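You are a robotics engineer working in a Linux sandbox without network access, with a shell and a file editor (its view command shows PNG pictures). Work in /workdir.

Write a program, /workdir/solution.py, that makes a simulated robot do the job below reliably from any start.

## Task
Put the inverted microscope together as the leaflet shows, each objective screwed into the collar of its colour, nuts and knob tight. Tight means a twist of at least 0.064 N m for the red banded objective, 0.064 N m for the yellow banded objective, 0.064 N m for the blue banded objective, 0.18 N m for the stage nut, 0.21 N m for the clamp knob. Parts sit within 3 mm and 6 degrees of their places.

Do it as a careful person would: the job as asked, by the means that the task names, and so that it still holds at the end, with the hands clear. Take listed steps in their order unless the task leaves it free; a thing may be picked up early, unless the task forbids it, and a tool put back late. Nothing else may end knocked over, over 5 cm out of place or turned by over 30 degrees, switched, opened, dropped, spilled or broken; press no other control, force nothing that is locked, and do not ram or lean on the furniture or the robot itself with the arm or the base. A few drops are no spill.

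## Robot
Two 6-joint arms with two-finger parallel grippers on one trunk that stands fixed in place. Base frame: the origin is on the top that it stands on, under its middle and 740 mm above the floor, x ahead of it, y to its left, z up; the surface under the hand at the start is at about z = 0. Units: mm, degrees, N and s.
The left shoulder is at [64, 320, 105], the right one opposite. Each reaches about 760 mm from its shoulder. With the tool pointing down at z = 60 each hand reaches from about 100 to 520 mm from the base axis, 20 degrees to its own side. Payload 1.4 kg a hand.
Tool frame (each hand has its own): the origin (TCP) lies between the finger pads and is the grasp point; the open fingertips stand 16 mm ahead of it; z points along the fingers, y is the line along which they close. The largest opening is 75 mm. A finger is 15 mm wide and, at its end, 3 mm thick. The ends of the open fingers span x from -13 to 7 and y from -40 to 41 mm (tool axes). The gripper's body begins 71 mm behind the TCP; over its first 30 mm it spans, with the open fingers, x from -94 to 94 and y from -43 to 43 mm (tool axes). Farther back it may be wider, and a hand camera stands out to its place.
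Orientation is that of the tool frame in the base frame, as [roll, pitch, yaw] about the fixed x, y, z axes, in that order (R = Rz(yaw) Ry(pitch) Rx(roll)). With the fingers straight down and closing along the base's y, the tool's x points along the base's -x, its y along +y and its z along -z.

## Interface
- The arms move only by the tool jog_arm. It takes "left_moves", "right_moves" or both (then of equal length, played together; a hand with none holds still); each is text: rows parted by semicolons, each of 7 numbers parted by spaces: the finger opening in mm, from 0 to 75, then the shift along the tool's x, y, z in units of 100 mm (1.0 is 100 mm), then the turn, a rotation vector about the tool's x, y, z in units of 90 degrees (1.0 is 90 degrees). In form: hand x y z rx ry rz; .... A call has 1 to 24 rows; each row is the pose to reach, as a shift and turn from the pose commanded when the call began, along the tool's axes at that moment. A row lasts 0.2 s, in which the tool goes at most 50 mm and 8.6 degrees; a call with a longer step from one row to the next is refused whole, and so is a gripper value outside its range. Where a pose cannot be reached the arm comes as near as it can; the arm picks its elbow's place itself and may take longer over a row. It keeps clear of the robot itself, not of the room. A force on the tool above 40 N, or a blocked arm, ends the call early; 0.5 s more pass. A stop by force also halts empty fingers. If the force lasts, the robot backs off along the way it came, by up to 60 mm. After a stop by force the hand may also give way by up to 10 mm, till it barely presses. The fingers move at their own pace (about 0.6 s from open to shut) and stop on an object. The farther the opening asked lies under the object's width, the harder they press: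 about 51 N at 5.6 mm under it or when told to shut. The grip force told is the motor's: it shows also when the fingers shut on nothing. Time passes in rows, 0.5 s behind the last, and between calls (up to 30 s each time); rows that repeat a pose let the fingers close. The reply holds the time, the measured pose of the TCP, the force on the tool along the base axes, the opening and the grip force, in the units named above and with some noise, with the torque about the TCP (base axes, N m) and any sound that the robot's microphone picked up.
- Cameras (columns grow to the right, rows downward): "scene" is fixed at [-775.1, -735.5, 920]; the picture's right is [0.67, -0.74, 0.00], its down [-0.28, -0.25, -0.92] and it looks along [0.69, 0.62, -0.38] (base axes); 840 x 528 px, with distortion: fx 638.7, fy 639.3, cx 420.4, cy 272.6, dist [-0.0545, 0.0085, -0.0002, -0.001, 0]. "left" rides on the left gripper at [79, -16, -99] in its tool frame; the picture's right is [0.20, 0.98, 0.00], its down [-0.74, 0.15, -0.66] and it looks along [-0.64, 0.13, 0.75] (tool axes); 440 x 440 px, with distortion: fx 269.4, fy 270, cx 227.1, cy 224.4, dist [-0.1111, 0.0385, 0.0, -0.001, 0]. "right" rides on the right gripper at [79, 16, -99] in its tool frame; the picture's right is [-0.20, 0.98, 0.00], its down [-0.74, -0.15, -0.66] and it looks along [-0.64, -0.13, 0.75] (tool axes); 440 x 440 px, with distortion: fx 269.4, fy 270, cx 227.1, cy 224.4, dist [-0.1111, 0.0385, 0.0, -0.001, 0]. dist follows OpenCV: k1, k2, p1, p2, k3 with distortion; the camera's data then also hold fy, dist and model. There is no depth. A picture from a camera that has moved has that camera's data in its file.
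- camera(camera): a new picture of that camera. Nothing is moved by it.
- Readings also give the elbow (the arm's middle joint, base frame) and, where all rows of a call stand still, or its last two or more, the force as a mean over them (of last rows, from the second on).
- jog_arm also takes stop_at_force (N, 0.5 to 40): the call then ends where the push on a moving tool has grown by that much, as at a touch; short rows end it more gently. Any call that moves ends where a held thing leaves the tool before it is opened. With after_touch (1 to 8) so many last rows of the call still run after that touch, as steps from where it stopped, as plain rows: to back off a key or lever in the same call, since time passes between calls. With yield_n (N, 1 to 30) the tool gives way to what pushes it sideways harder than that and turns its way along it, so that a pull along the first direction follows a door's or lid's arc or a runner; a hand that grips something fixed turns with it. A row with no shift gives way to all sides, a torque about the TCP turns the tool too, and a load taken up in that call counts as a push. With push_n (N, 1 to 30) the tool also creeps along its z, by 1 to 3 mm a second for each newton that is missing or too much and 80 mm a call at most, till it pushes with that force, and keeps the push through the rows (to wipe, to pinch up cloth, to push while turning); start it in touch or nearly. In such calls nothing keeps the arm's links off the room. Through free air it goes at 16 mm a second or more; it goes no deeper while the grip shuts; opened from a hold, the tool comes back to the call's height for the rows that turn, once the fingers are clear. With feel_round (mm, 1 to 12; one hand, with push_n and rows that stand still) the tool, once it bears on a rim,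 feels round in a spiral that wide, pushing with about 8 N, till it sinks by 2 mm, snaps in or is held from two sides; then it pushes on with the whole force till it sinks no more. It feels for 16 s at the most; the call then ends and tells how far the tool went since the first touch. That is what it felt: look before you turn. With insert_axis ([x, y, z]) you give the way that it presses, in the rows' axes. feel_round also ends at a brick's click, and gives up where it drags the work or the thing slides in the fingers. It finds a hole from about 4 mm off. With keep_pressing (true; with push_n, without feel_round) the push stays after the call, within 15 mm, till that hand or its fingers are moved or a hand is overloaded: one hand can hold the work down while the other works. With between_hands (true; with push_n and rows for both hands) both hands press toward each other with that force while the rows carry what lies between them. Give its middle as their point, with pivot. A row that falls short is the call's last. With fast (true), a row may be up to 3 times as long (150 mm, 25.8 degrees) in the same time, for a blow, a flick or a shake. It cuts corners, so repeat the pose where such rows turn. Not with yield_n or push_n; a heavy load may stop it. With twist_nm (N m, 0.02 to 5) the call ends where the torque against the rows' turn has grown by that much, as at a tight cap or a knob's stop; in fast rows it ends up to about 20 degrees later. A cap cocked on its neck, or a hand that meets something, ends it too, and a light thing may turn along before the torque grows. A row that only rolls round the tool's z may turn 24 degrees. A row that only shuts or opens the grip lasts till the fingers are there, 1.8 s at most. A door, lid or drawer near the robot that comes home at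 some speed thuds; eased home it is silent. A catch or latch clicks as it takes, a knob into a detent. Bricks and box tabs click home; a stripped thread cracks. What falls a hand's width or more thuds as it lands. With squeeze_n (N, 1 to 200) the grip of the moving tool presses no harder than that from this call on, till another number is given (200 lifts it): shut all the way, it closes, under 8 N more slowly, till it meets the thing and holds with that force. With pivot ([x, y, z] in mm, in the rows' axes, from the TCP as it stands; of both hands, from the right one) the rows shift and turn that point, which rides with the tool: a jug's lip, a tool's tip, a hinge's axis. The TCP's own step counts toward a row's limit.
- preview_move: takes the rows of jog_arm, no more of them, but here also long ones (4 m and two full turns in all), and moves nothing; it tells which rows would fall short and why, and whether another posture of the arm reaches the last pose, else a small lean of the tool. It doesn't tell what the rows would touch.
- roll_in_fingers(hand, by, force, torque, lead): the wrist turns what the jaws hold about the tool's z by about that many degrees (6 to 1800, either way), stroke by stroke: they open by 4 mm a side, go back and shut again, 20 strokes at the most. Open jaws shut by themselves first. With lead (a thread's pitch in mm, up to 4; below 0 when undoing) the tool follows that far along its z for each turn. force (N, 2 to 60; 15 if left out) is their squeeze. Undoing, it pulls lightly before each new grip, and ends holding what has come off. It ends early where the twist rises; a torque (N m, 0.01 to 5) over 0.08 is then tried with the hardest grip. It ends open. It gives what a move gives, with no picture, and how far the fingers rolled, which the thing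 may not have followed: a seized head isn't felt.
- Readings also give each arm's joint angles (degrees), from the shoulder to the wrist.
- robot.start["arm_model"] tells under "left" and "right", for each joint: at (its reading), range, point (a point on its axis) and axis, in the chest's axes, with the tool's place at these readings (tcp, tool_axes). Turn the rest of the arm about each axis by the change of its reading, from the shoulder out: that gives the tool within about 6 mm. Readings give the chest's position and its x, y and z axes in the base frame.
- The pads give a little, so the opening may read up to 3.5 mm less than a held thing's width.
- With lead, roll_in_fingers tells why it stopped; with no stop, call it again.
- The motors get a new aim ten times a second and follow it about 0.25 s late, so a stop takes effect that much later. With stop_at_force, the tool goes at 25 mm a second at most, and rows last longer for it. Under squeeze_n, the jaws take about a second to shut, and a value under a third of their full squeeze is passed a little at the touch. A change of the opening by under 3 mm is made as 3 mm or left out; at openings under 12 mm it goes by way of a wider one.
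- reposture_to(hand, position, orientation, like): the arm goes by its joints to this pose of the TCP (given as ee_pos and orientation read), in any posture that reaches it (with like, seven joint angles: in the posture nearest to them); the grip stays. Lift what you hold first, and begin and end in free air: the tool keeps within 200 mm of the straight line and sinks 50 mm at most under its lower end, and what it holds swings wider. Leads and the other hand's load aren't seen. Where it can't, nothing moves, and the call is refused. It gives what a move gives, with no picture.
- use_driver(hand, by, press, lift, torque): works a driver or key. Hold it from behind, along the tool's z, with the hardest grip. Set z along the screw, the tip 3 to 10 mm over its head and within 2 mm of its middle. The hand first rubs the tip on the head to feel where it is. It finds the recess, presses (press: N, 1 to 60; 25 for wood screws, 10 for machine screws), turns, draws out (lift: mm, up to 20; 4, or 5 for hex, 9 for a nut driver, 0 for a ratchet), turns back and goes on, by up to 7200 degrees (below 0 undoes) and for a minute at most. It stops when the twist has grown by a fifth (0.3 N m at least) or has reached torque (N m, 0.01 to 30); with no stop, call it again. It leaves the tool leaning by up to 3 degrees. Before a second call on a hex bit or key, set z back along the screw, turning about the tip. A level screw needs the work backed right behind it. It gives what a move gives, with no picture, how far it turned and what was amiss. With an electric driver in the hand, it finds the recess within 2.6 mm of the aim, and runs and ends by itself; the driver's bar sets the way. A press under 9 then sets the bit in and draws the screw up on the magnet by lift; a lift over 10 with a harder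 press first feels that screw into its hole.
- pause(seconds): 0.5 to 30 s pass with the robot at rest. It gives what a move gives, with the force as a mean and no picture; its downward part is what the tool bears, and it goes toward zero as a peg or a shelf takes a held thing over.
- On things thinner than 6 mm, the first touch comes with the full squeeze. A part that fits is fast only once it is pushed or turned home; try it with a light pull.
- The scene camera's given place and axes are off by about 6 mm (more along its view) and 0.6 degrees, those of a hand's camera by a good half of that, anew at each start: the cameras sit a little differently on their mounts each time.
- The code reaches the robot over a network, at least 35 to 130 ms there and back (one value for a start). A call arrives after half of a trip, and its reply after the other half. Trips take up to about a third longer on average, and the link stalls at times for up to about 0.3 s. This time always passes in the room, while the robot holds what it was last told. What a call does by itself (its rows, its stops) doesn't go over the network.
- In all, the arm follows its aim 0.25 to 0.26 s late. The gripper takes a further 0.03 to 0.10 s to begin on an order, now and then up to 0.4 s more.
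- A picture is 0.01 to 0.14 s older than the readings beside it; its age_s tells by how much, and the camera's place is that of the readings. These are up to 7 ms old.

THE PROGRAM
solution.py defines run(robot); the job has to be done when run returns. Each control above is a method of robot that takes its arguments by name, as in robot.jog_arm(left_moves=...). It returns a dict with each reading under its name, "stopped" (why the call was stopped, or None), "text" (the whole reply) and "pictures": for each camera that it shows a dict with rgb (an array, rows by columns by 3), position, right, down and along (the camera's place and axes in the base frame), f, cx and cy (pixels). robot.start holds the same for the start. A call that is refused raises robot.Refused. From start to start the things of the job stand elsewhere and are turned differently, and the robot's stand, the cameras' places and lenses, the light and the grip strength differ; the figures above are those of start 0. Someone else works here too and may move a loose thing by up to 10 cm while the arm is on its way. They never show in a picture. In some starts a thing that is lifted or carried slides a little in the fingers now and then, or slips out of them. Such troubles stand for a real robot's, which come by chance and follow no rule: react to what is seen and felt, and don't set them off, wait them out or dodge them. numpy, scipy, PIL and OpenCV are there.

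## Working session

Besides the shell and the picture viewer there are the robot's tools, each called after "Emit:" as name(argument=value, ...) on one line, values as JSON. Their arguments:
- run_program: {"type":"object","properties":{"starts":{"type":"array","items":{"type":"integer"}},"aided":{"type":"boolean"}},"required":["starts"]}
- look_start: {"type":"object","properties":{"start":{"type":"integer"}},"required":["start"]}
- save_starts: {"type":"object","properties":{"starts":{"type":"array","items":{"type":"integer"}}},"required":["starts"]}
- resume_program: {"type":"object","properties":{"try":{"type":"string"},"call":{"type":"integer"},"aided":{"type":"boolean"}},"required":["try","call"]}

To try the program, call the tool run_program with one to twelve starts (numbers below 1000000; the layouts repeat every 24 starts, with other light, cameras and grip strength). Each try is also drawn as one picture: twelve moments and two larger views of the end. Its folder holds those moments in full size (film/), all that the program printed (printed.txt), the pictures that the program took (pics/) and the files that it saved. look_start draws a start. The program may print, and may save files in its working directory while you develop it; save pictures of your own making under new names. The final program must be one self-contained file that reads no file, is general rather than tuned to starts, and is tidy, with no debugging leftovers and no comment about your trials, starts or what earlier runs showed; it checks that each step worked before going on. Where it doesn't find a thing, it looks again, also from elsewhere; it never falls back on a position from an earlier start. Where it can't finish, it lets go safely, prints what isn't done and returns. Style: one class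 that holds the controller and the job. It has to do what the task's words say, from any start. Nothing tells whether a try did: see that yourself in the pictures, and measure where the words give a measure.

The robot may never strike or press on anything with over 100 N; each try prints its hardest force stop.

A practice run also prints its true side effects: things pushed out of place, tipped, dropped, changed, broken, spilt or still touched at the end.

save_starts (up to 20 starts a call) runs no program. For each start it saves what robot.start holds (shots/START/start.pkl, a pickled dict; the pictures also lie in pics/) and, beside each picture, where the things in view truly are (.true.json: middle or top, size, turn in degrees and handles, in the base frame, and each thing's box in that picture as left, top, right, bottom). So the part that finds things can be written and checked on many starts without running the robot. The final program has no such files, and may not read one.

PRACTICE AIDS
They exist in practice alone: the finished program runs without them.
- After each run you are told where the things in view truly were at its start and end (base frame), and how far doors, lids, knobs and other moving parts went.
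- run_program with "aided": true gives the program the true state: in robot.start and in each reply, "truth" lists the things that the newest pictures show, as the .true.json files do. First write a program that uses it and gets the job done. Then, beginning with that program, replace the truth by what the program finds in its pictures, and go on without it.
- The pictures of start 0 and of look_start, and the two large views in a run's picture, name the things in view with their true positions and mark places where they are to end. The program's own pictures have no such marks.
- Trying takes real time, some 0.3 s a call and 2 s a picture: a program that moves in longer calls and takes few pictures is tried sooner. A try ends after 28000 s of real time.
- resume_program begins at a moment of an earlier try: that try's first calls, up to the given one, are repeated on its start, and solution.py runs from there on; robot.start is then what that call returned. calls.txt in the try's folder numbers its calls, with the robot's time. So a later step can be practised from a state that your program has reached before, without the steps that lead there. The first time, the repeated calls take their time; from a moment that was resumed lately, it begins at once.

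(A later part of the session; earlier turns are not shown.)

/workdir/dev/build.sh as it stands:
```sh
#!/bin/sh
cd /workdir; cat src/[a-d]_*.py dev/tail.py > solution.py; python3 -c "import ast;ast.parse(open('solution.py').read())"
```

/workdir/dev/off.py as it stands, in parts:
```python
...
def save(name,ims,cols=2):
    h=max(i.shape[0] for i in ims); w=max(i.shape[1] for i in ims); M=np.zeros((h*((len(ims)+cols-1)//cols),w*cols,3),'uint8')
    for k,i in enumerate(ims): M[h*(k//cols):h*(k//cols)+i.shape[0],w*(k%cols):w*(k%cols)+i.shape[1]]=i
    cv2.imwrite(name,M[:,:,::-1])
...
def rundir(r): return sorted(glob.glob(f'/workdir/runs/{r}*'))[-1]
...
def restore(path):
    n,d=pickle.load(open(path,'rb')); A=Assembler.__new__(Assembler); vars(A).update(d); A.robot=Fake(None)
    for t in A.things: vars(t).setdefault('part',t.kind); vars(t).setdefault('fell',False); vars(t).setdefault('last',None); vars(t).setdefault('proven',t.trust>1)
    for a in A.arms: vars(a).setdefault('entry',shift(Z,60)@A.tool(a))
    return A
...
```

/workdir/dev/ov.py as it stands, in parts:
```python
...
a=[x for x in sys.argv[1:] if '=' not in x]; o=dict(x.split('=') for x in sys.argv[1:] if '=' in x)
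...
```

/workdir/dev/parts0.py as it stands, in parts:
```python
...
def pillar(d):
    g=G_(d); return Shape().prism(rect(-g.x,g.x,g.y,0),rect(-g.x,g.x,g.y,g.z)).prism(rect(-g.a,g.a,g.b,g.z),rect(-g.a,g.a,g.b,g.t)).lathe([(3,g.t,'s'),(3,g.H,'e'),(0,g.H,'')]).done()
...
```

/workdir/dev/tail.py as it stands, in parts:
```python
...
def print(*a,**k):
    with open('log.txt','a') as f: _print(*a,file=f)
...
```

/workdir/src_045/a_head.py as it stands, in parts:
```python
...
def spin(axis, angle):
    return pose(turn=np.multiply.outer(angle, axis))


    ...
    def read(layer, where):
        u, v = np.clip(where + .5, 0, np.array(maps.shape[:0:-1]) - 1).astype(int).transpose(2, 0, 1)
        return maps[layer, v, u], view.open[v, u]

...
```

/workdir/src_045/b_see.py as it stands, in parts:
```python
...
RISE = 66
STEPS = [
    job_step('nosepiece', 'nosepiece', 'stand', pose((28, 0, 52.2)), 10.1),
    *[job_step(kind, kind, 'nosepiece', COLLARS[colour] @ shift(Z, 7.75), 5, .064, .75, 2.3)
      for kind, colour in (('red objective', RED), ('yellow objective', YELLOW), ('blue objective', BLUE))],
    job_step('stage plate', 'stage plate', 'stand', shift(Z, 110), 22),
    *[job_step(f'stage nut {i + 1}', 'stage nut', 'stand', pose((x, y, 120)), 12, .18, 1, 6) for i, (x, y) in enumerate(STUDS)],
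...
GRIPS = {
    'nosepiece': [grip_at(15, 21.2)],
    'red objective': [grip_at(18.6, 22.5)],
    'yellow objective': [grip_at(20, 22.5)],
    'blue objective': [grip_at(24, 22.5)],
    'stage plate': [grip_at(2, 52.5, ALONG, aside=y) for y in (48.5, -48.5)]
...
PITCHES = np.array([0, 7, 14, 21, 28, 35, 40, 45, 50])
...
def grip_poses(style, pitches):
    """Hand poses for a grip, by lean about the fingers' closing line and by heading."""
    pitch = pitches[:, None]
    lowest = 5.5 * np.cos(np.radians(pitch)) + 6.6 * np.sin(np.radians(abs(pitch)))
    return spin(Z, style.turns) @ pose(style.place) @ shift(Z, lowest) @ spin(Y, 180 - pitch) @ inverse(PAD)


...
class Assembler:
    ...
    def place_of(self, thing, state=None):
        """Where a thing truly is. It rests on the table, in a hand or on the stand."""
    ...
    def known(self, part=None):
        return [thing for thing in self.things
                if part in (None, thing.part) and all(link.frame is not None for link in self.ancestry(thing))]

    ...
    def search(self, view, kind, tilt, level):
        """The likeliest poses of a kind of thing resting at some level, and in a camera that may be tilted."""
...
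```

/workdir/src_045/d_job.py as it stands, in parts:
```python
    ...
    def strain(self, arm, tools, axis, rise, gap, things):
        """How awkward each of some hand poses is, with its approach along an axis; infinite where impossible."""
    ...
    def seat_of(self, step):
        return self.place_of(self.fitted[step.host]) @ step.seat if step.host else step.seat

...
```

View /workdir/v/a.png

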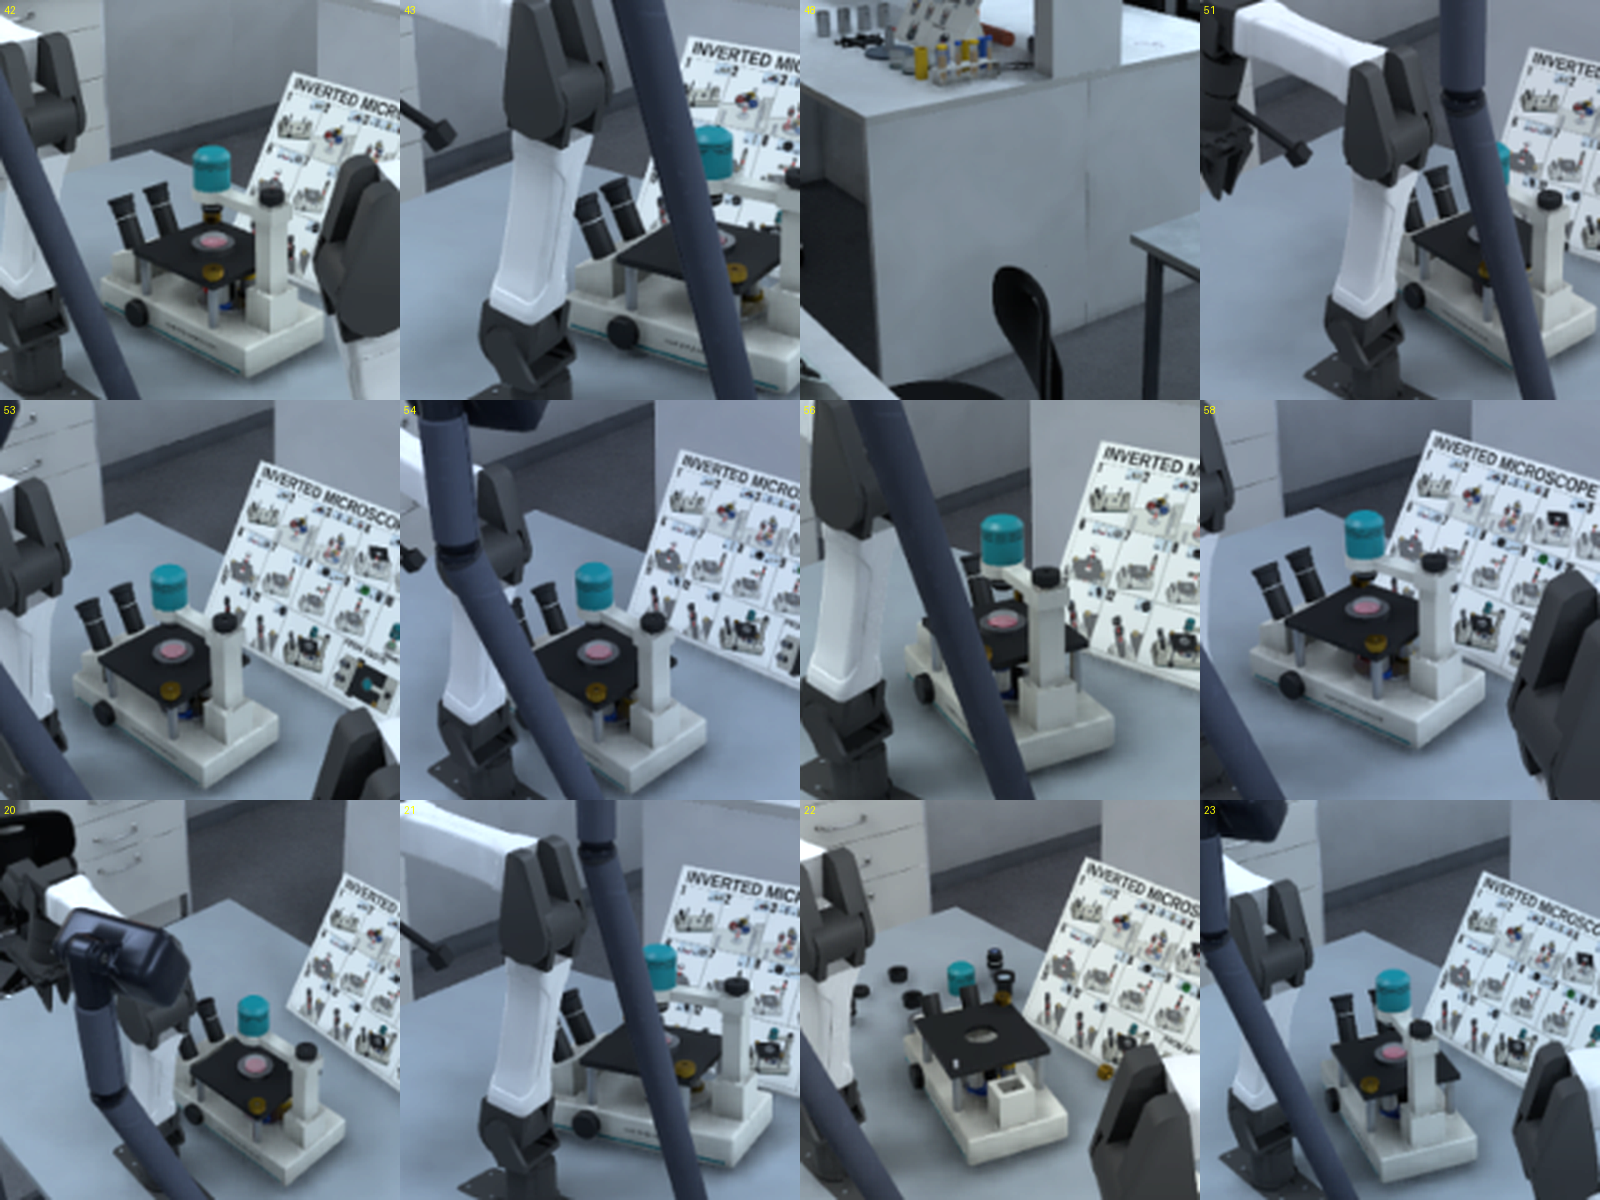

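View /workdir/v/b.png

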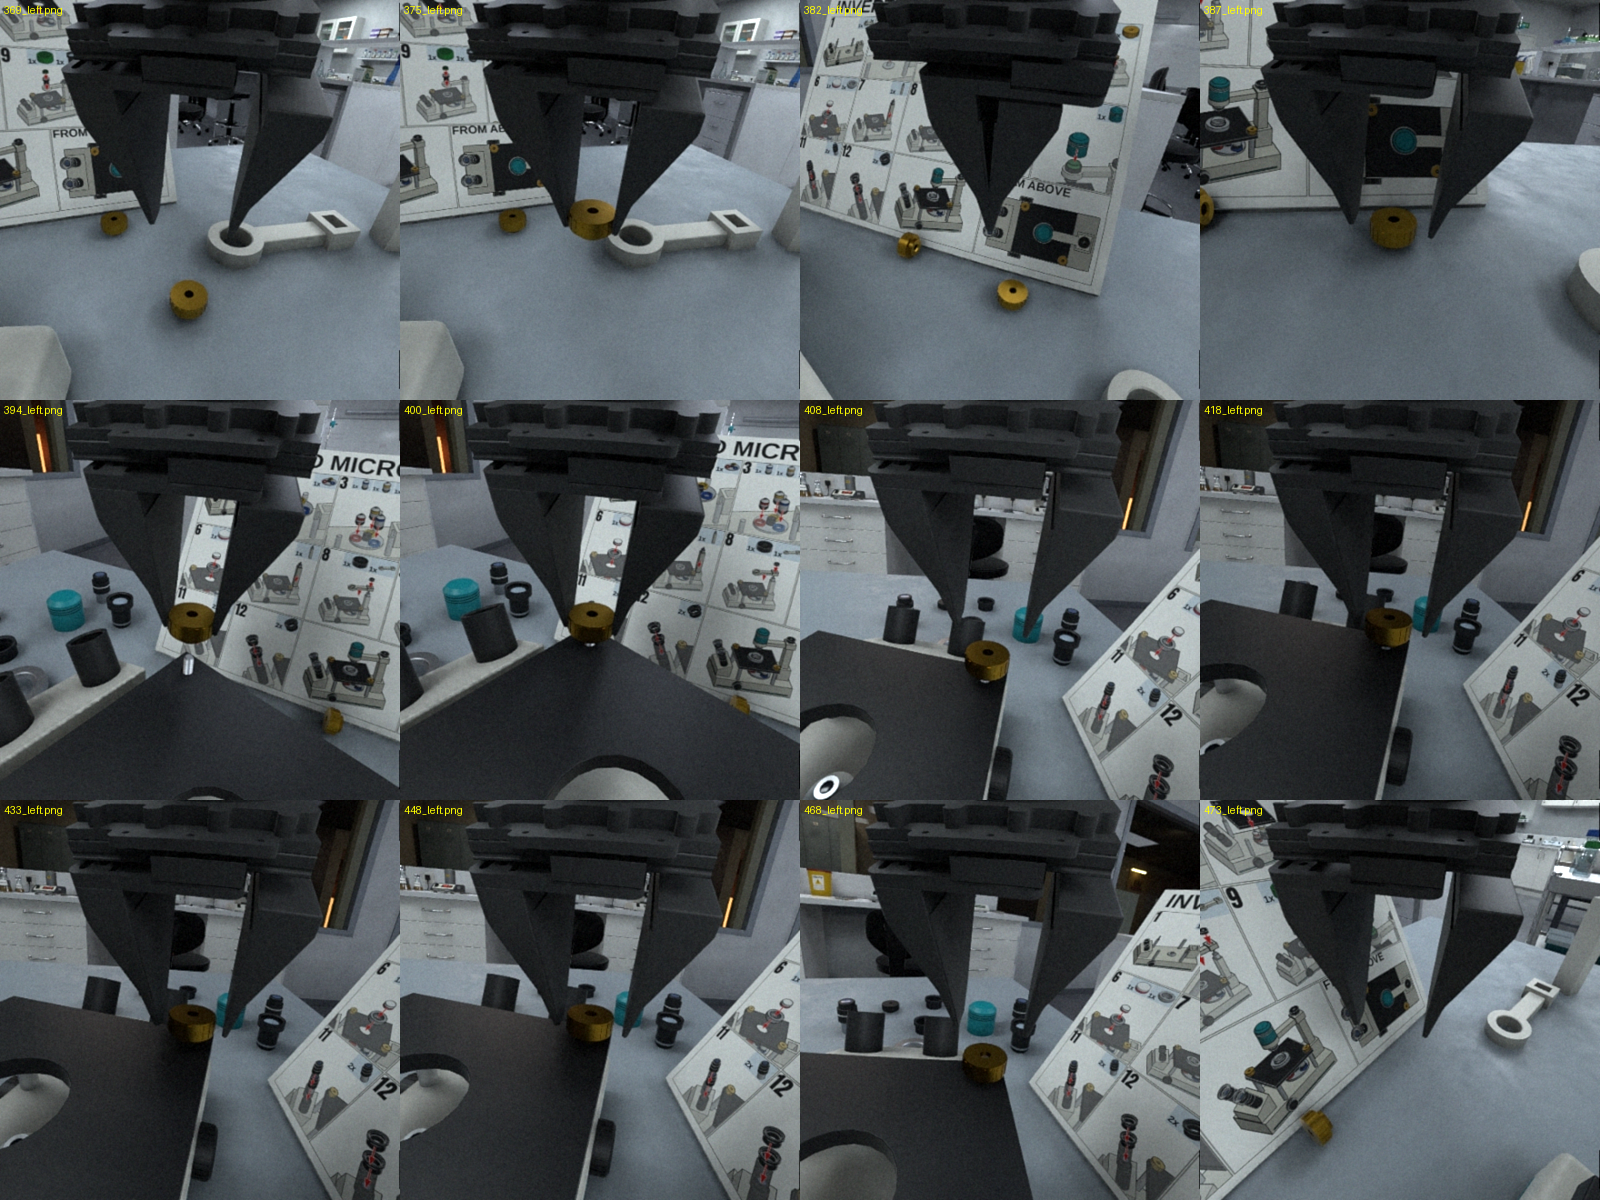

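```bash
cd /workdir; sh dev/build.sh; ls dev/script.py 2>/dev/null; tail -3 solution.py | cut -c1-100
```

```text
    pickle.dump(A.robot.replies,open('replies.pkl','wb')); dump_(A,'end.pkl'); pickle.dump(LOOKS,ope
    for th in A.known(): print('END',th.kind,untwist(A.place_of(th)),th.carrier.kind if th.carrier i
    _print('real time',round(time.time()-t),'cpu',round(time.process_time()))
```

Emit:
run_program(starts=[22,51,54])

```text
start 22: the program ran to its end; ended at 1757 s after 873 calls; force stops 0; side effects: none; picture: runs/046_start22/film.png
truly, at the start (base frame, mm): microscope stand middle [302.0, 297.0, 66.0], turned -106.0 degrees; nosepiece middle [237.0, 539.0, 13.0], turned -97.0 degrees; stage plate middle [215.0, 8.0, 5.0], turned -92.0 degrees; dish ring middle [356.0, 526.0, 9.0], turned -54.0 degrees; culture dish middle [223.0, -145.0, 7.0], turned -55.0 degrees; lamp pillar middle [346.0, -180.0, 91.0], turned -120.0 degrees; lamp arm middle [388.0, -59.0, 11.0], turned -100.0 degrees; condenser middle [522.0, 516.0, 24.0], turned -79.0 degrees; light filter middle [127.0, -111.0, 7.0], turned -94.0 degrees; lamp housing middle [481.0, 591.0, 25.0], turned -92.0 degrees; eyepiece middle [263.0, 622.0, 27.0], turned -101.0 degrees; eyecup middle [383.0, 605.0, 10.0], turned -95.0 degrees; eyepiece middle [561.0, 592.0, 27.0], turned -102.0 degrees; eyecup middle [416.0, 703.0, 10.0], turned -91.0 degrees; red banded objective middle [215.0, 626.0, 17.0], turned -95.0 degrees; blue banded objective middle [91.0, 592.0, 23.0], turned -83.0 degrees
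truly, at the end (base frame, mm): microscope stand middle [302.0, 297.0, 66.0], turned -106.0 degrees; nosepiece middle [292.0, 262.0, 65.0], turned -108.0 degrees; stage plate middle [299.0, 290.0, 115.0], turned -106.0 degrees; dish ring middle [299.0, 290.0, 122.0], turned -76.0 degrees; culture dish middle [299.0, 289.0, 132.0], turned 9.0 degrees; lamp pillar middle [268.0, 182.0, 141.0], turned -106.0 degrees; lamp arm middle [286.0, 240.0, 206.0], turned -107.0 degrees; lamp housing middle [301.0, 290.0, 235.0], turned -131.0 degrees; eyepiece middle [309.0, 434.0, 126.0], turned -113.0 degrees; eyecup middle [373.0, 427.0, 150.0], turned -88.0 degrees; eyepiece middle [370.0, 416.0, 126.0], turned -103.0 degrees; eyecup middle [312.0, 445.0, 150.0], turned -89.0 degrees; blue banded objective middle [264.0, 257.0, 83.0], turned 177.0 degrees; stage nut middle [378.0, 337.0, 127.0], turned -100.0 degrees; stage nut middle [221.0, 242.0, 127.0], turned -101.0 degrees; clamp knob middle [268.0, 182.0, 225.0], turned 139.0 degrees
real time 3231 cpu 222

start 51: the program ran to its end; ended at 1813 s after 864 calls; force stops 0; side effects: none; picture: runs/046_start51/film.png
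truly, at the start (base frame, mm): microscope stand middle [297.0, 296.0, 66.0], turned -102.0 degrees; nosepiece middle [207.0, 545.0, 13.0], turned -90.0 degrees; stage plate middle [220.0, 2.0, 5.0], turned -105.0 degrees; dish ring middle [309.0, 535.0, 9.0], turned -111.0 degrees; culture dish middle [368.0, -53.0, 7.0], turned -124.0 degrees; lamp pillar middle [372.0, -163.0, 91.0], turned -103.0 degrees; lamp arm middle [483.0, -75.0, 11.0], turned -86.0 degrees; condenser middle [433.0, 518.0, 24.0], turned -104.0 degrees; light filter middle [158.0, -154.0, 7.0], turned -95.0 degrees; lamp housing middle [540.0, 592.0, 25.0], turned -94.0 degrees; eyepiece middle [267.0, 644.0, 27.0], turned -66.0 degrees; eyecup middle [425.0, 614.0, 10.0], turned -72.0 degrees; eyepiece middle [533.0, 665.0, 27.0], turned -79.0 degrees; eyecup middle [359.0, 709.0, 10.0], turned -79.0 degrees; red banded objective middle [153.0, 624.0, 17.0], turned -130.0 degrees; yellow banded objective middle [254.0, 699.0, 20.0], turned -95.0 degrees
truly, at the end (base frame, mm): microscope stand middle [297.0, 296.0, 66.0], turned -102.0 degrees; nosepiece middle [289.0, 261.0, 65.0], turned -104.0 degrees; stage plate middle [294.0, 288.0, 115.0], turned -102.0 degrees; dish ring middle [294.0, 289.0, 122.0], turned -141.0 degrees; lamp pillar middle [272.0, 178.0, 141.0], turned -102.0 degrees; lamp arm middle [285.0, 237.0, 206.0], turned -102.0 degrees; lamp housing middle [297.0, 289.0, 235.0], turned -124.0 degrees; eyepiece middle [294.0, 433.0, 126.0], turned -69.0 degrees; eyecup middle [359.0, 431.0, 150.0], turned -63.0 degrees; eyepiece middle [356.0, 420.0, 126.0], turned -79.0 degrees; eyecup middle [296.0, 444.0, 150.0], turned -76.0 degrees; stage nut middle [370.0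, 341.0, 127.0], turned -68.0 degrees; clamp knob middle [272.0, 179.0, 225.0], turned 154.0 degrees; tube cap middle [311.0, -675.0, 227.0], turned 25.0 degrees; tube cap middle [272.0, -679.0, 227.0], turned -22.0 degrees; centrifuge tube middle [311.0, -675.0, 168.0], turned 25.0 degrees
real time 3414 cpu 245

start 54: the program ran to its end; ended at 1694 s after 713 calls; force stops 1, the hardest at 57 N; side effects: none; picture: runs/046_start54/film.png
truly, at the start (base frame, mm): microscope stand middle [251.0, 290.0, 66.0], turned -94.0 degrees; nosepiece middle [171.0, 545.0, 13.0], turned -94.0 degrees; stage plate middle [185.0, 8.0, 5.0], turned -101.0 degrees; culture dish middle [279.0, -126.0, 7.0], turned -107.0 degrees; lamp pillar middle [347.0, -177.0, 91.0], turned -94.0 degrees; lamp arm middle [440.0, -57.0, 11.0], turned -126.0 degrees; condenser middle [405.0, 453.0, 24.0], turned -84.0 degrees; light filter middle [220.0, -157.0, 7.0], turned -64.0 degrees; lamp housing middle [512.0, 549.0, 25.0], turned -115.0 degrees; eyepiece middle [346.0, 756.0, 27.0], turned -126.0 degrees; eyecup middle [266.0, 720.0, 10.0], turned -96.0 degrees; red banded objective middle [258.0, 594.0, 17.0], turned -103.0 degrees; yellow banded objective middle [235.0, 664.0, 20.0], turned -85.0 degrees; blue banded objective middle [91.0, 608.0, 23.0], turned -114.0 degrees; stage nut middle [382.0, 192.0, 7.0], turned -93.0 degrees; stage nut middle [450.0, 133.0, 7.0], turned -83.0 degrees
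truly, at the end (base frame, mm): microscope stand middle [266.0, 108.0, 66.0], turned -128.0 degrees; nosepiece middle [244.0, 79.0, 65.0], turned -129.0 degrees; stage plate middle [261.0, 100.0, 115.0], turned -128.0 degrees; dish ring middle [261.0, 100.0, 122.0], turned -144.0 degrees; culture dish middle [262.0, 100.0, 132.0], turned -82.0 degrees; lamp pillar middle [191.0, 13.0, 141.0], turned -128.0 degrees; lamp arm middle [440.0, -57.0, 11.0], turned -126.0 degrees; condenser middle [405.0, 453.0, 24.0], turned -84.0 degrees; light filter middle [220.0, -157.0, 7.0], turned -64.0 degrees; lamp housing middle [512.0, 549.0, 25.0], turned -115.0 degrees; eyecup middle [389.0, 629.0, 10.0], turned -55.0 degrees; eyepiece middle [346.0, 756.0, 27.0], turned -126.0 degrees; eyecup middle [266.0, 720.0, 10.0], turned -96.0 degrees; blue banded objective middle [216.0, 83.0, 83.0], turned 99.0 degrees; stage nut middle [170.0, 86.0, 127.0], turned -67.0 degrees; stage nut middle [351.0, 116.0, 127.0], turned -91.0 degrees
real time 2981 cpu 427
```

```bash
cd /workdir; for s in 22 51 54; do echo == $s; grep -E "CK TROUBLE|Not done|put together|forget" runs/046_start$s/log.txt | cut -c1-150 | head -30; done; awk '/CK culture dish done/{f=1} f' runs/046_start54/log.txt | head -130 | cut -c1-190
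```

```text
== 22
[676 1405s] forget lamp housing
[676 1405s] CK TROUBLE a part slipped out of the fingers
The microscope is put together.
== 51
[28 80s] forget dish ring
The microscope is put together.
== 54
[19 53s] forget light filter
[27 71s] forget culture dish
[44 116s] forget nosepiece
[44 116s] CK TROUBLE a part slipped out of the fingers
[550 1164s] forget lamp pillar
[550 1164s] CK TROUBLE a part slipped out of the fingers
[604 1310s] CK TROUBLE the lamp pillar does not find its seat
[615 1335s] forget lamp pillar
[618 1344s] forget lamp pillar on its edge
[620 1365s] forget condenser
[621 1365s] forget lamp pillar on its edge
[621 1365s] forget lamp pillar on its edge
[621 1365s] CK TROUBLE the lamp pillar has left its seat
[634 1428s] CK TROUBLE there is no grip for the lamp pillar on its edge
[637 1442s] CK TROUBLE the arm met something on its way
[640 1445s] CK TROUBLE the arm could not follow its path
[646 1455s] forget lamp pillar on its edge
[654 1492s] CK TROUBLE the arm could not follow its path
[665 1520s] forget light filter
[710 1684s] CK TROUBLE the lamp pillar cannot be found
Not done: lamp pillar, lamp arm, clamp knob, condenser, light filter, lamp housing, eyepiece 1, eyepiece 2, eyecup 1, eyecup 2.
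[531 1114s] CK culture dish done
[531 1114s] plan lamp pillar right cost 57.99 pitch 45 width 32 skew 0 [  6.  -0. 107.  64.  44. -77.]
[531 1114s] travel left [[ -8. -41. 124.  61.   4.  -3.] [ 92. -13.  92.  78.   3.  -1.]] 1 [17.58 45.  ] 20
[532 1119s] travel right [[-30. -13.  93.  78.   1.  -0.] [ 25. -25. 111.  79.   1. -18.] [ 48. -18. 122.  70.   5. -43.]] 15 [45.   43.26] 20
[535 1126s] look right 140/158 s2 pillar75 arm85 filter64
[535 1126s] travel right [[ 48. -18. 122.  71.   5. -42.] [ 50.  -8. 111.  72.   2. -38.] [ 51.  21.  82.  74.  -1.  -9.]] 3 [41.54 40.88] 20
[538 1133s] look right 119/136 s1 pillar57 arm80
[538 1133s] travel right [[ 51.  21.  82.  74.  -0. -10.] [ 59.  -0. 105.  62. -35.  72.]] 1 [44.95 35.33] 20
[540 1139s] look right 206/241 s2 pillar70 arm83 filter62
[540 1139s] travel right [[ 59.  -1. 105.  63. -35.  72.] [ 58. -27. 130.  44. -19.  27.]] 1 [35.2  37.85] 20
[542 1143s] look right 177/208 s12 pillar81 arm75 filter70
[542 1143s] travel right [[ 58. -27. 130.  44. -20.  28.] [ 18. -23.  85.  75.  37. -56.] [  7.  -1.  89.  79.  43. -76.]] 68 [38.96 15.29] 20
[545 1151s] look right 363/437 s11 nosepiece43 yellow46 plate55 nut35 pillar81 arm85 condenser72 housing69
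[547 1158s] look right 315/383 s2 nosepiece51 yellow46 plate62 nut57 pillar71 arm80 eyecup67
[549 1162s] gripped 31.7 32 [-0.74  0.14  0.52  0.22  0.09 -0.16] 51.1
   [550] TEXT ['stopped in row 7 (right hand): the held thing left the tool; the commanded pose is now the measured one']
[550 1164s] forget lamp pillar
[550 1164s] CK TROUBLE a part slipped out of the fingers
Trouble: a part slipped out of the fingers.
[553 1168s] travel right [[  7.   1.  83.  83.  43. -77.] [-29. -15.  94.  77.  -3.   0.]] 1 [40.23 35.49] 20
[554 1173s] travel left [[ 92. -14.  92.  78.   4.  -1.] [-25.  10.  72.  80.  16. -39.]] 1 [35.86 23.06] 20
[556 1178s] look left 160/172 s1 plate93 arm77 condenser81 housing84
[556 1178s] travel left [[-25.  10.  73.  80.  16. -39.] [-47.  -5.  87.  75.   7. -15.]] 1 [23.1  32.15] 20
[558 1186s] look left 163/186 s7 plate86 arm75
[558 1186s] FOUND lamp pillar 0.75 [ 335.11 -179.14   -0.04   87.86] ['lamp pillar 0.75', 'lamp pillar 0.74', 'lamp pillar 0.70', 'lamp pillar 0.70', 'lamp pillar 0.75', 'lamp pillar on its 
[558 1186s] travel left [[-47.  -5.  87.  75.   8. -16.] [-52.  11.  69.  66. -18.  26.]] 1 [32.18 45.  ] 20
[560 1198s] look left 139/161 s2 pillar78 arm83 filter33
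[560 1198s] plan lamp pillar right cost 55.05 pitch 45 width 32 skew 0 [  7.  -4. 114.  58.  43. -77.]
[560 1198s] travel left [[-52.  10.  69.  67. -18.  26.] [ 92. -13.  92.  78.   3.  -1.]] 1 [45. 45.] 20
[562 1206s] travel right [[-29. -15.  94.  78.  -3.  -0.] [  7.  -3.  92.  79.  43. -77.]] 1 [45.    6.19] 20
[564 1212s] look right 374/449 s16 yellow50 plate57 nut34 pillar85 arm84 condenser72 housing68
[566 1218s] look right 330/407 s7 nosepiece53 plate53 pillar64 arm81 filter68 eyepiece20
[568 1222s] gripped 31.7 32 [-1.49 -0.2  -0.7   0.02  0.22 -0.07] 51.2
[570 1224s] slip lamp pillar [-0.65  0.4  -1.9  -0.14 -2.15  0.23] 1.17
[570 1224s] far lamp pillar 0.42 0.59 0.17 0.34 [-1.61  0.78  3.25  0.18 -1.77 -0.26]
[570 1224s] look right 319/428 s3 nosepiece47 yellow47 plate56 nut30 nut35 pillar59 arm83
[570 1224s] in hand [-1.62  0.23 -6.27 -0.22 -1.98  0.63] 31.7 [-1.7  0.3 -2.6]
[570 1224s] travel right [[  6.  -3.  93.  79.  43. -78.] [ 63.  22.  57.  52.  23. -26.] [ 67.  26.  53.  55.  12. -15.]] 11 [50.12 15.  ] 20
[573 1233s] far lamp pillar 0.49 0.58 0.22 0.32 [-4.91  0.31  0.97  0.09  1.18 -0.72]
[573 1233s] look right 360/462 s12 nosepiece61 plate83 nut69 ring59 pillar47 condenser83 housing80 eyecup74
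[573 1233s] CK lamp pillar brought
[575 1237s] far lamp pillar 0.26 0.53 0.08 0.27 [-24.17  -0.36  16.36  -0.39   2.64  -0.69]
[575 1237s] look right 290/375 s16 plate81 nut63 ring54 pillar53 condenser80 housing82
[575 1237s] lined [-4.87 -0.91 92.43  0.74  3.44  0.12]
[576 1245s]   above [-36.91  -1.11  77.32   0.1    8.04   0.21] [-1.6  1.1 11. ]
[577 1250s] pecked [0. 0. 0.] [-37.57  -0.83  70.64  -0.25   8.53   0.39] [-3.5  6.1 18.2]
[580 1254s] far lamp pillar 0.35 0.52 0.14 0.23 [-0.99  0.61  0.33  0.26  0.33 -0.23]
[580 1254s] look right 270/353 s86 plate84 nut55 nut64 ring55 pillar49 condenser76 housing79
[580 1254s] lined [-40.83  -0.07  77.73   0.01   7.42  -0.09]
[582 1260s] far lamp pillar 0.52 0.56 0.22 0.25 [ 3.29  0.33 -1.27  0.22  0.36  0.02]
[582 1260s] look right 267/352 s104 plate82 nut59 nut62 ring55 pillar44 condenser80 housing82
[582 1260s] lined [-35.36   0.3   77.55   0.23   7.06   0.02]
   [583] TEXT ['stopped in row 7 (right hand): the arm was blocked; the commanded pose is now the measured one']
[584 1264s] slip lamp pillar [-3.16 -0.2  -0.77  0.31 -2.09 -0.32] 1.35
[584 1264s] far lamp pillar 0.48 0.53 0.19 0.17 [-11.29   0.07   2.47  -0.23   1.27  -0.16]
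[584 1264s] look right 273/361 s261 plate83 nut54 nut62 ring55 pillar46 condenser75 housing80
[584 1264s] lined [-38.56  -0.44  85.61   0.02   8.57  -0.07]
   [585] TEXT ['stopped in row 7 (right hand): the force on the tool changed by as much as was asked; the commanded pose now l']
[586 1270s] far lamp pillar 0.46 0.51 0.18 0.21 [-10.38   0.25   2.3   -0.06   1.54  -0.09]
[586 1270s] look right 266/360 s23 plate83 nut55 nut61 ring55 pillar43 condenser79 housing76
[586 1270s] lined [-41.16  -0.12  85.2   -0.15   9.02  -0.25]
[588 1274s] far lamp pillar 0.48 0.55 0.2 0.26 [-12.86   0.71   3.4    0.15   1.63  -0.01]
[588 1274s] look right 279/370 s33 plate82 nut59 nut60 ring55 pillar44 condenser78 housing80
[588 1274s] lined [-37.22   0.06  86.46   0.04   8.14  -0.14]
   [589] TEXT ['stopped in row 7 (right hand): the force on the tool changed by as much as was asked; the commanded pose now l']
[590 1278s] far lamp pillar 0.46 0.45 0.17 0.16 [ 1.    0.15  2.04  0.06 -0.19 -0.09]
[590 1278s] look right 226/359 s62 plate75 nut49 nut42 ring47 pillar43 condenser58 housing56
[590 1278s] lined [-39.01   0.13  86.41   0.18   8.93  -0.3 ]
[592 1282s] far lamp pillar 0.46 0.54 0.18 0.24 [-11.03   0.5    2.59   0.09   1.63  -0.06]
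[592 1282s] look right 272/366 s38 plate83 nut53 nut61 ring55 pillar43 condenser81 housing80
[592 1282s] lined [-38.96   0.    85.45   0.05   8.65  -0.23]
[594 1286s] far lamp pillar 0.45 0.5 0.19 0.21 [-4.87  0.29  2.22  0.06  0.36 -0.08]
[594 1286s] look right 272/367 s26 plate82 nut57 nut61 ring57 pillar43 condenser80 housing79
[594 1286s] lined [-39.09   0.05  85.07  -0.     8.53  -0.24]
[596 1291s] far lamp pillar 0.47 0.56 0.18 0.24 [-8.05  0.52  0.65  0.18  1.01 -0.11]
[596 1291s] look right 209/339 s57 plate58 nut53 nut26 ring45 pillar42 condenser78 housing78
[596 1291s] lined [-37.93   0.07  85.16   0.03   8.82  -0.15]
[598 1295s] far lamp pillar 0.37 0.52 0.15 0.23 [-6.8   0.72  1.46  0.31  1.32 -0.06]
[598 1295s] look right 278/355 s117 plate83 nut63 ring55 pillar48 condenser78 housing79
[598 1295s] lined [-30.8   -0.04  84.59  -0.19   7.15  -0.1 ]
   [599] TEXT ['stopped in row 7 (right hand): the arm was blocked; the commanded pose is now the measured one']
[600 1300s] slip lamp pillar [-2.6  -0.52 -0.46  0.32 -1.72 -0.25] 1.41
[600 1300s] far lamp pillar 0.29 0.39 0.08 0.09 [ 8.77 -0.88 -1.18 -0.44 -0.57 -0.13]
[600 1300s] look right 186/204 s180 plate83 nut59 nut55 ring54 pillar30 condenser77 housing81
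[600 1300s] lined [-43.13  -0.92  85.88  -0.56   9.83  -0.34]
[602 1306s] far lamp pillar 0.46 0.51 0.19 0.17 [-4.93  0.2   1.21 -0.11  0.27 -0.09]
[602 1306s] look right 252/337 s35 plate83 nut57 nut64 ring54 pillar44 condenser72 housing82
[602 1306s] lined [-38.92  -0.33  86.55  -0.11   8.96   0.05]
[604 1310s] far lamp pillar 0.49 0.53 0.2 0.23 [-6.5   0.61  1.51  0.18  1.23  0.06]
[604 1310s] look right 255/342 s30 plate83 nut58 nut63 ring53 pillar43 condenser78 housing83
[604 1310s] lined [-36.97  -0.05  87.64   0.03   8.56   0.12]
[604 1310s] CK TROUBLE the lamp pillar does not find its seat
Trouble: the lamp pillar does not find its seat.
[606 1314s] set down 0 23.07
[606 1314s] travel right [[ 67.  29.  54.  46.  14. -14.] [ 52.  -9. 115.  25.   7.  -8.]] 1 [20.95 25.  ] 20
[608 1318s] slip lamp pillar [-1.64  0.07  1.08 -0.15 -0.28  0.12] 1.12
[608 1318s] far lamp pillar 0.27 0.58 0.05 0.21 [ 11.64   3.74 -19.2    1.28   1.94   0.53]
[608 1318s] look right 79/113 s2 nosepiece11 yellow0 blue6 plate6 nut13 ring9 pillar50
[608 1318s] CK lamp pillar brought
   [609] TEXT ['stopped in row 4 (right hand): the arm was blocked; the commanded pose is now the measured one']
[610 1323s] slip lamp pillar [ 0.29 -0.47 -2.22 -0.03 -0.13 -0.06] 1.23
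[610 1323s] far lamp pillar 0.14 0.38 0.02 0.1 [-4.35 -4.98  1.61 -1.77  2.51 -0.6 ]
[610 1323s] look right 0/0 s0 red0 blue4 plate8 nut6 ring11 dish27 pillar14 housing9
[610 1323s] lined [ 74.24  62.89 132.73   7.15 -18.5   17.06]
   [611] TEXT ['stopped in row 24 (right hand): the force on the tool changed by as much as was asked; the commanded pose now ']
[615 1335s] look right 0/0 s0 []
[615 1335s] forget lamp pillar
[615 1335s] inspected False 0
[615 1335s] travel right [[ 51. -14. 104.  20.  24.  -8.] [ 60.   5.  77.  72.   8. -21.]] 1 [51.43 30.83] 20
[617 1344s] look right 45/68 s11 nosepiece8 yellow0 plate10 nut4 nut3 ring17 arm60 condenser10 housing51 eyepiece47
[618 1344s] far lamp pillar on its edge 0.24 0.24 0.04 0.05 [37.56 15.04 -0.   -0.    0.   -1.28]
[618 1344s] look right 0/0 s0 pillar~20
[618 1344s] forget lamp pillar on its edge
[618 1344s] inspected False 0.2
[618 1344s] travel right [[ 60.   5.  77.  73.   8. -21.] [ 53.  10.  71.  77.  13. -35.]] 1 [29.39 30.47] 20
[620 1365s] look right 80/118 s5 nosepiece16 yellow0 plate15 nut11 nut16 ring8 arm74 condenser30 eyepiece39
[620 1365s] forget condenser
[621 1365s] slip lamp pillar on its edge [-1.75 -5.27  0.    0.   -0.    0.16] 1.19
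[621 1365s] far lamp pillar on its edge 0.22 0.26 0.04 0.06 [ 6.05 -1.42 -0.    0.   -0.   -0.77]
[621 1365s] look right 0/0 s0 pillar~21
[621 1365s] forget lamp pillar on its edge
[621 1365s] inspected False 0.21
[621 1365s] forget lamp pillar on its edge
[621 1365s] CK TROUBLE the lamp pillar has left its seat
Trouble: the lamp pillar has left its seat.
[623 1387s] travel right [[ 53.  10.  70.  78.  13. -35.] [-29. -15.  94.  76.  -2.   0.]] 1 [31.79 35.49] 20
[624 1392s] travel left [[ 91. -13.  93.  78.   3.  -1.] [ 73.  10.  71.  76. -15.  37.]] 1 [32.87 36.83] 20
[626 1396s] look left 206/226 s10 knob85 housing81 eyepiece74 eyecup81 eyecup84
[626 1396s] travel left [[ 73.  10.  71.  76. -15.  36.] [ 55.  12.  71.  79. -25.  57.]] 1 [38.03 26.01] 20
[628 1402s] look left 142/153 s3 knob88 housing77 eyepiece81 eyecup85
```

```bash
cd /workdir/dev; cat ov.py | head -30; python3 ov.py 046_start54 566 570 573 575 580 582 s=.6 cols=3; python3 -c "
from PIL import Image; print(Image.open('/workdir/v/a.png').size)"
```

```text
import sys,glob,cv2,numpy as np
# ov.py RUN n1 n2 ... [crop=x0,y0,x1,y1] [cols=2] [s=scale] [raw=1]
a=[x for x in sys.argv[1:] if '=' not in x]; o=dict(x.split('=') for x in sys.argv[1:] if '=' in x)
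d=sorted(glob.glob('/workdir/runs/'+(a[0] if a[0]!='L' else '')+'*'))[-1]
c=[int(v) for v in o.get('crop','0,0,880,800').split(',')]; s=float(o.get('s',.8)); cols=int(o.get('cols',2)); ims=[]
for n in a[1:]:
    if n.endswith('r'):
        from off import picfile; f=picfile(d.split('/')[-1],int(n[:-1])); im=cv2.imread(f).astype('float32')
        im=cv2.resize((np.clip(im/np.percentile(im[:250],95)*.85,0,1)**.8*255).astype('uint8'),None,fx=2,fy=2,interpolation=cv2.INTER_CUBIC)[:800][::-1,::-1]
    else: im=cv2.imread(f'{d}/ov/{int(n):04d}.jpg')
    im=cv2.resize(np.ascontiguousarray(im[c[1]:c[3],c[0]:c[2]]),None,fx=s,fy=s,interpolation=cv2.INTER_AREA if s<1 else cv2.INTER_CUBIC); cv2.putText(im,n,(3,14),0,.5,(0,255,255)); ims.append(im)
while len(ims)%cols: ims.append(0*ims[0])
cv2.imwrite('/workdir/v/a.png',np.vstack([np.hstack(ims[i:i+cols]) for i in range(0,len(ims),cols)]))
(1584, 960)
```

View /workdir/v/a.png

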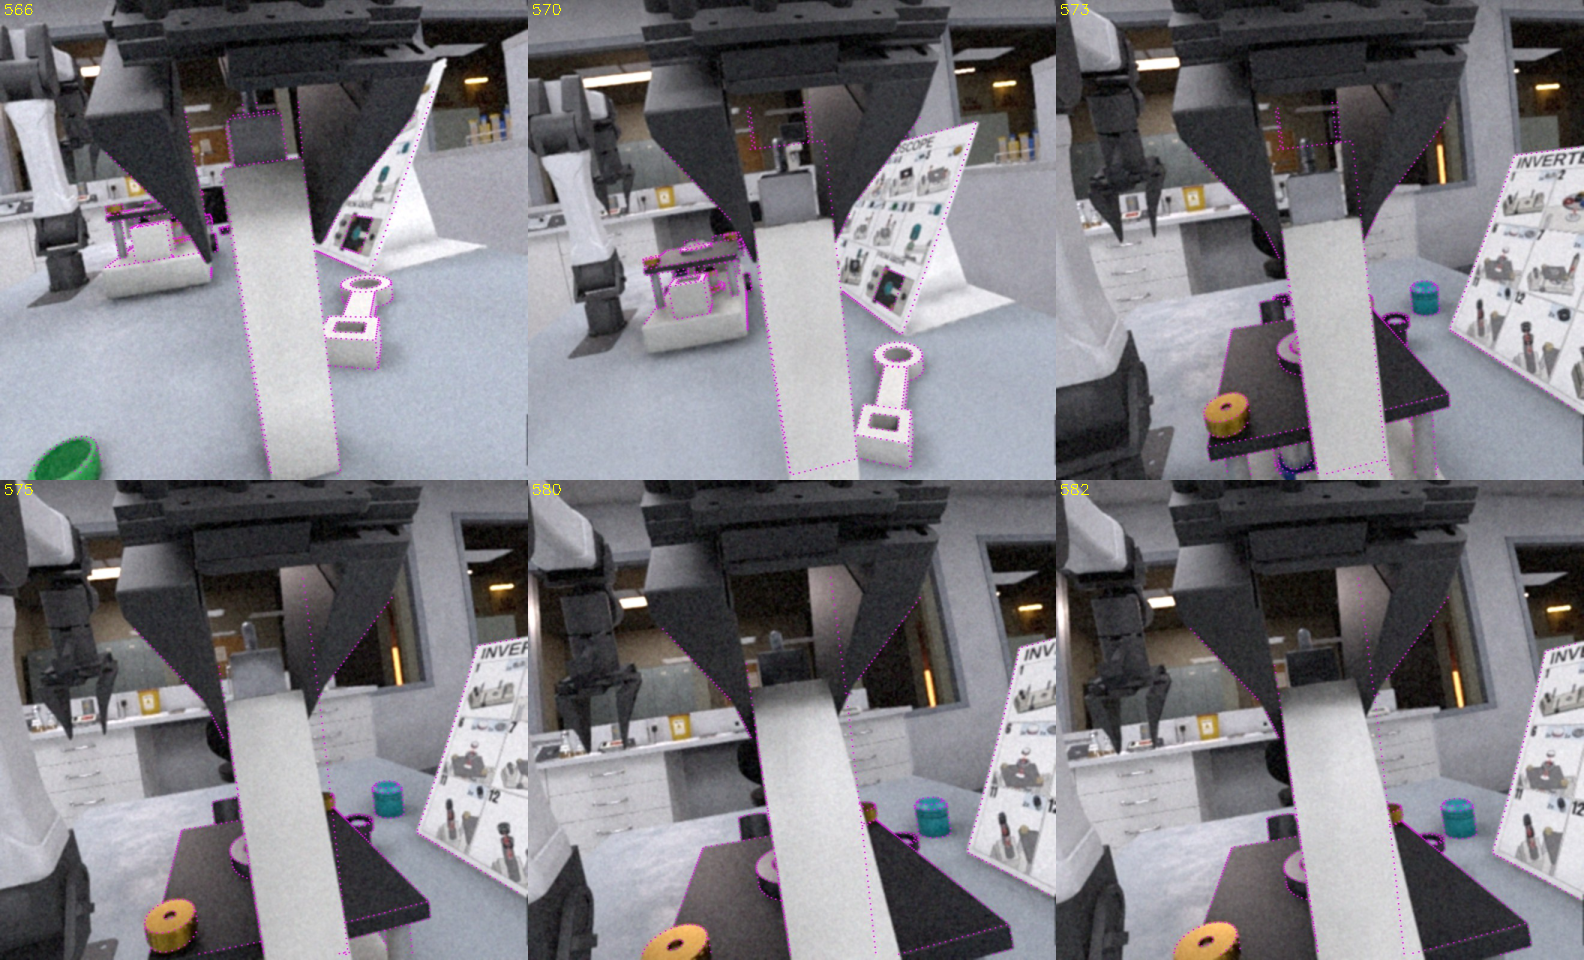

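```bash
cd /workdir; cat > dev/u13.py <<'EOF'
import glob,re
for d in sorted(glob.glob('/workdir/runs/0[34][0-9]_*')):
    if int(d.split('/')[-1][:3])<35: continue
    try: L=open(d+'/log.txt').read().split('\n')
    except: continue
    i=[k for k,l in enumerate(L) if 'CK culture dish done' in l]; j=[k for k,l in enumerate(L) if 'CK lamp pillar done' in l]
    if not i: continue
    S=L[i[0]:j[0] if j else i[0]+200]
    pl=[re.search(r'plan lamp pillar (\w+) cost (\S+) pitch (\d+) width (\d+)',l) for l in S]; pl=[f'{m[1][0]}{m[3]}/{m[4]}c{float(m[2]):.0f}' for m in pl if m]
    mer=[re.search(r'pillar(\d+)',S[k-1]) for k,l in enumerate(S) if 'lined' in l]
    print(d.split('/')[-1],pl,'lined',[int(m[1]) if m else None for m in mer][:8],'pressed',sum('pressed' in l for l in S),'far',sum('] far' in l for l in S),'T',sum('TROUBLE' in l for l in S))
EOF
python3 dev/u13.py; grep -n "" runs/045_start51/calls.txt | awk '{print $4}' | sort | uniq -c | head; grep -n pause runs/045_start51/calls.txt | head -12
```

```text
035_start11 ['r45/32c52'] lined [63, 61] pressed 9 far 0 T 0
035_start13 ['l50/26c32'] lined [69] pressed 9 far 0 T 0
035_start15 ['l50/26c34'] lined [75] pressed 6 far 0 T 0
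035_start16 ['l40/32c28', 'l35/26c23'] lined [77, 70] pressed 11 far 0 T 0
035_start17 ['l45/32c30'] lined [67] pressed 6 far 0 T 0
035_start18 ['l50/26c34'] lined [65] pressed 12 far 0 T 0
035_start19 ['l50/32c40'] lined [68] pressed 11 far 0 T 0
035_start4 ['r45/32c52'] lined [71, 58] pressed 8 far 0 T 0
035_start5 ['r50/32c54', 'r45/32c52'] lined [63, 59] pressed 6 far 0 T 1
040_start24 ['l50/32c34'] lined [59] pressed 10 far 0 T 0
040_start25 ['l45/26c29'] lined [61] pressed 10 far 2 T 0
040_start26 ['r28/32c46', 'r28/32c42', 'l35/26c23'] lined [69, 74, 56] pressed 3 far 3 T 3
040_start27 ['r45/32c48', 'r45/32c50'] lined [64, 67] pressed 7 far 0 T 1
040_start30 ['r45/32c58'] lined [72, 73, 75] pressed 11 far 0 T 0
040_start32 ['l50/26c28'] lined [73] pressed 12 far 0 T 0
040_start34 ['l40/26c28'] lined [69] pressed 10 far 0 T 0
040_start38 ['l50/32c45'] lined [63] pressed 10 far 0 T 0
044_start29 ['r50/32c54'] lined [66, 61, 54] pressed 14 far 1 T 0
044_start35 ['r45/32c52'] lined [71] pressed 9 far 0 T 0
044_start37 ['l50/26c32'] lined [67] pressed 7 far 1 T 0
044_start39 ['l50/26c33'] lined [68] pressed 8 far 1 T 0
044_start40 ['l40/32c34', 'l35/26c22'] lined [78, 67] pressed 11 far 0 T 0
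044_start41 ['l45/32c31'] lined [71] pressed 11 far 0 T 0
044_start49 ['l45/26c29'] lined [75] pressed 10 far 0 T 0
044_start50 ['l50/26c32'] lined [62] pressed 12 far 1 T 0
044_start52 ['r45/32c52'] lined [76] pressed 7 far 0 T 0
044_start57 ['l50/32c30', 'l40/26c26'] lined [67, 63] pressed 11 far 0 T 0
044_start60 ['l45/32c32'] lined [68] pressed 6 far 0 T 0
046_start22 ['l50/26c26'] lined [67] pressed 10 far 1 T 0
046_start51 ['r45/32c50'] lined [63, 61, 62] pressed 10 far 0 T 0
046_start54 ['r45/32c58', 'r45/32c55'] lined [53, 49, 44, 46, 43, 44, 43, 43] pressed 0 far 20 T 7
    316 camera
    893 jog_arm
      7 pause
520:520 1167.2 s pause
531:531 1192.6 s pause
550:550 1221.7 s pause
646:646 1372.9 s pause
708:708 1473.5 s pause
1144:1144 2256.5 s pause
1213:1213 2372.1 s pause
```

```bash
cd /workdir/dev; cat > u14.py <<'EOF'
from off import *
import re
step=[s for s in STEPS if s.name=='lamp pillar'][0]
for r in ['035_start11','035_start4','035_start5','040_start26','040_start27','040_start30','044_start29','044_start35','044_start52','046_start51','046_start54','040_start38','035_start19']:
    L=open(rundir(r)+'/log.txt').read(); n=re.search(r'\[(\d+) \d+s\] CK culture dish done',L)[1]
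    A=restore(f'{rundir(r)}/ck/{n}.pkl'); th=A.known('lamp pillar')[0]; arms=A.arms; out=[]
    if th.kind!=th.part: continue
    for a in arms:
        A.arms=arms; 
        others=A.others(th); seat=A.seat_of(step); start=A.place_of(th)
        best=[]
        for style in GRIPS['lamp pillar']:
            grips=grip_poses(style,PITCHES)
            t=A.strain(a,start@grips,Z,RISE,style.gap,others); g=A.strain(a,(seat@spin(Z,[0,180]))@grips[:,:,None],Z,step.clear,style.width+10,others)
            best.append((t.min(),g.min(),(t[...,None]+g+PITCHES[:,None,None]/7).min()))
        out.append(np.min(best,0).round())
    print(r,'pillar',start[:2,3].round(),'seat',seat[:2,3].round(),'left take/give/both',out[0],'right',out[1])
EOF
ulimit -v 2500000; timeout 250 python3 u14.py 2>&1 | tail -20 | cut -c1-220
```

```text
035_start11 pillar [ 377. -159.] seat [251. 166.] left take/give/both [13. 12. 32.] right [21. 21. 51.]
035_start4 pillar [ 359. -168.] seat [243. 169.] left take/give/both [14. 12. 37.] right [21. 20. 51.]
035_start5 pillar [ 384. -167.] seat [299. 168.] left take/give/both [inf 10. inf] right [21. 21. 53.]
040_start26 pillar [ 369. -165.] seat [331. 181.] left take/give/both [12. 11. 34.] right [21. inf inf]
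040_start27 pillar [ 365. -159.] seat [265. 181.] left take/give/both [12.  8. inf] right [21. 19. 48.]
040_start30 pillar [ 341. -182.] seat [237. 166.] left take/give/both [10. 11. inf] right [20. 20. 52.]
044_start29 pillar [ 380. -170.] seat [299. 166.] left take/give/both [inf 10. inf] right [21. 21. 53.]
044_start35 pillar [ 380. -157.] seat [252. 168.] left take/give/both [13. 12. 33.] right [21. 21. 51.]
044_start52 pillar [ 356. -171.] seat [242. 167.] left take/give/both [15. 12. 37.] right [21. 20. 51.]
046_start51 pillar [ 364. -163.] seat [264. 180.] left take/give/both [13.  8. 30.] right [21. 19. 50.]
046_start54 pillar [ 346. -177.] seat [238. 170.] left take/give/both [10. 11. inf] right [20. 20. 53.]
040_start38 pillar [ 337. -154.] seat [305. 160.] left take/give/both [ 7. 10. 45.] right [19. 22. inf]
035_start19 pillar [ 379. -169.] seat [333. 158.] left take/give/both [ 9. 10. 40.] right [19. 24. inf]
```

```bash
cd /workdir; python3 - <<'EOF'
from PIL import Image, ImageDraw
import glob, numpy as np
r='runs/045_start51'
fs=sorted(glob.glob(r+'/pics/*.png'),key=lambda f:int(f.split('/')[-1].split('_')[0]))
cams=[int(l.split()[0]) for l in open(r+'/calls.txt') if 'camera' in l]
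fs=fs[len(fs)-len(cams):]
sel=[(n,f) for n,f in zip(cams,fs) if 470<n<760]
print(len(sel),[n for n,f in sel])
want=[x for x in sel if x[0]<565][-30:]
M=Image.new('RGB',(6*264,5*264))
for k,(n,f) in enumerate(want):
    im=Image.open(f).convert('RGB').rotate(180).resize((264,264),Image.LANCZOS); a=np.asarray(im).astype(float); im=Image.fromarray(np.clip(a/np.percentile(a,97)*230,0,255).astype('uint8'))
    ImageDraw.Draw(im).text((4,4),f'{n} '+f.split('_')[-1][:-4],fill=(255,255,0)); M.paste(im,(264*(k%6),264*(k//6)))
M.save('v/b.png')
EOF
```

```text
86 [472, 474, 478, 480, 484, 487, 489, 497, 500, 506, 510, 513, 514, 515, 518, 519, 525, 528, 530, 535, 536, 537, 540, 541, 542, 547, 548, 549, 553, 555, 557, 560, 563, 566, 568, 572, 574, 576, 581, 586, 591, 596, 601, 606, 611, 615, 618, 623, 628, 632, 635, 640, 642, 650, 652, 657, 659, 661, 666, 669, 671, 676, 681, 685, 688, 694, 698, 702, 703, 704, 706, 707, 713, 715, 717, 719, 721, 724, 726, 730, 732, 734, 748, 752, 754, 756]
```

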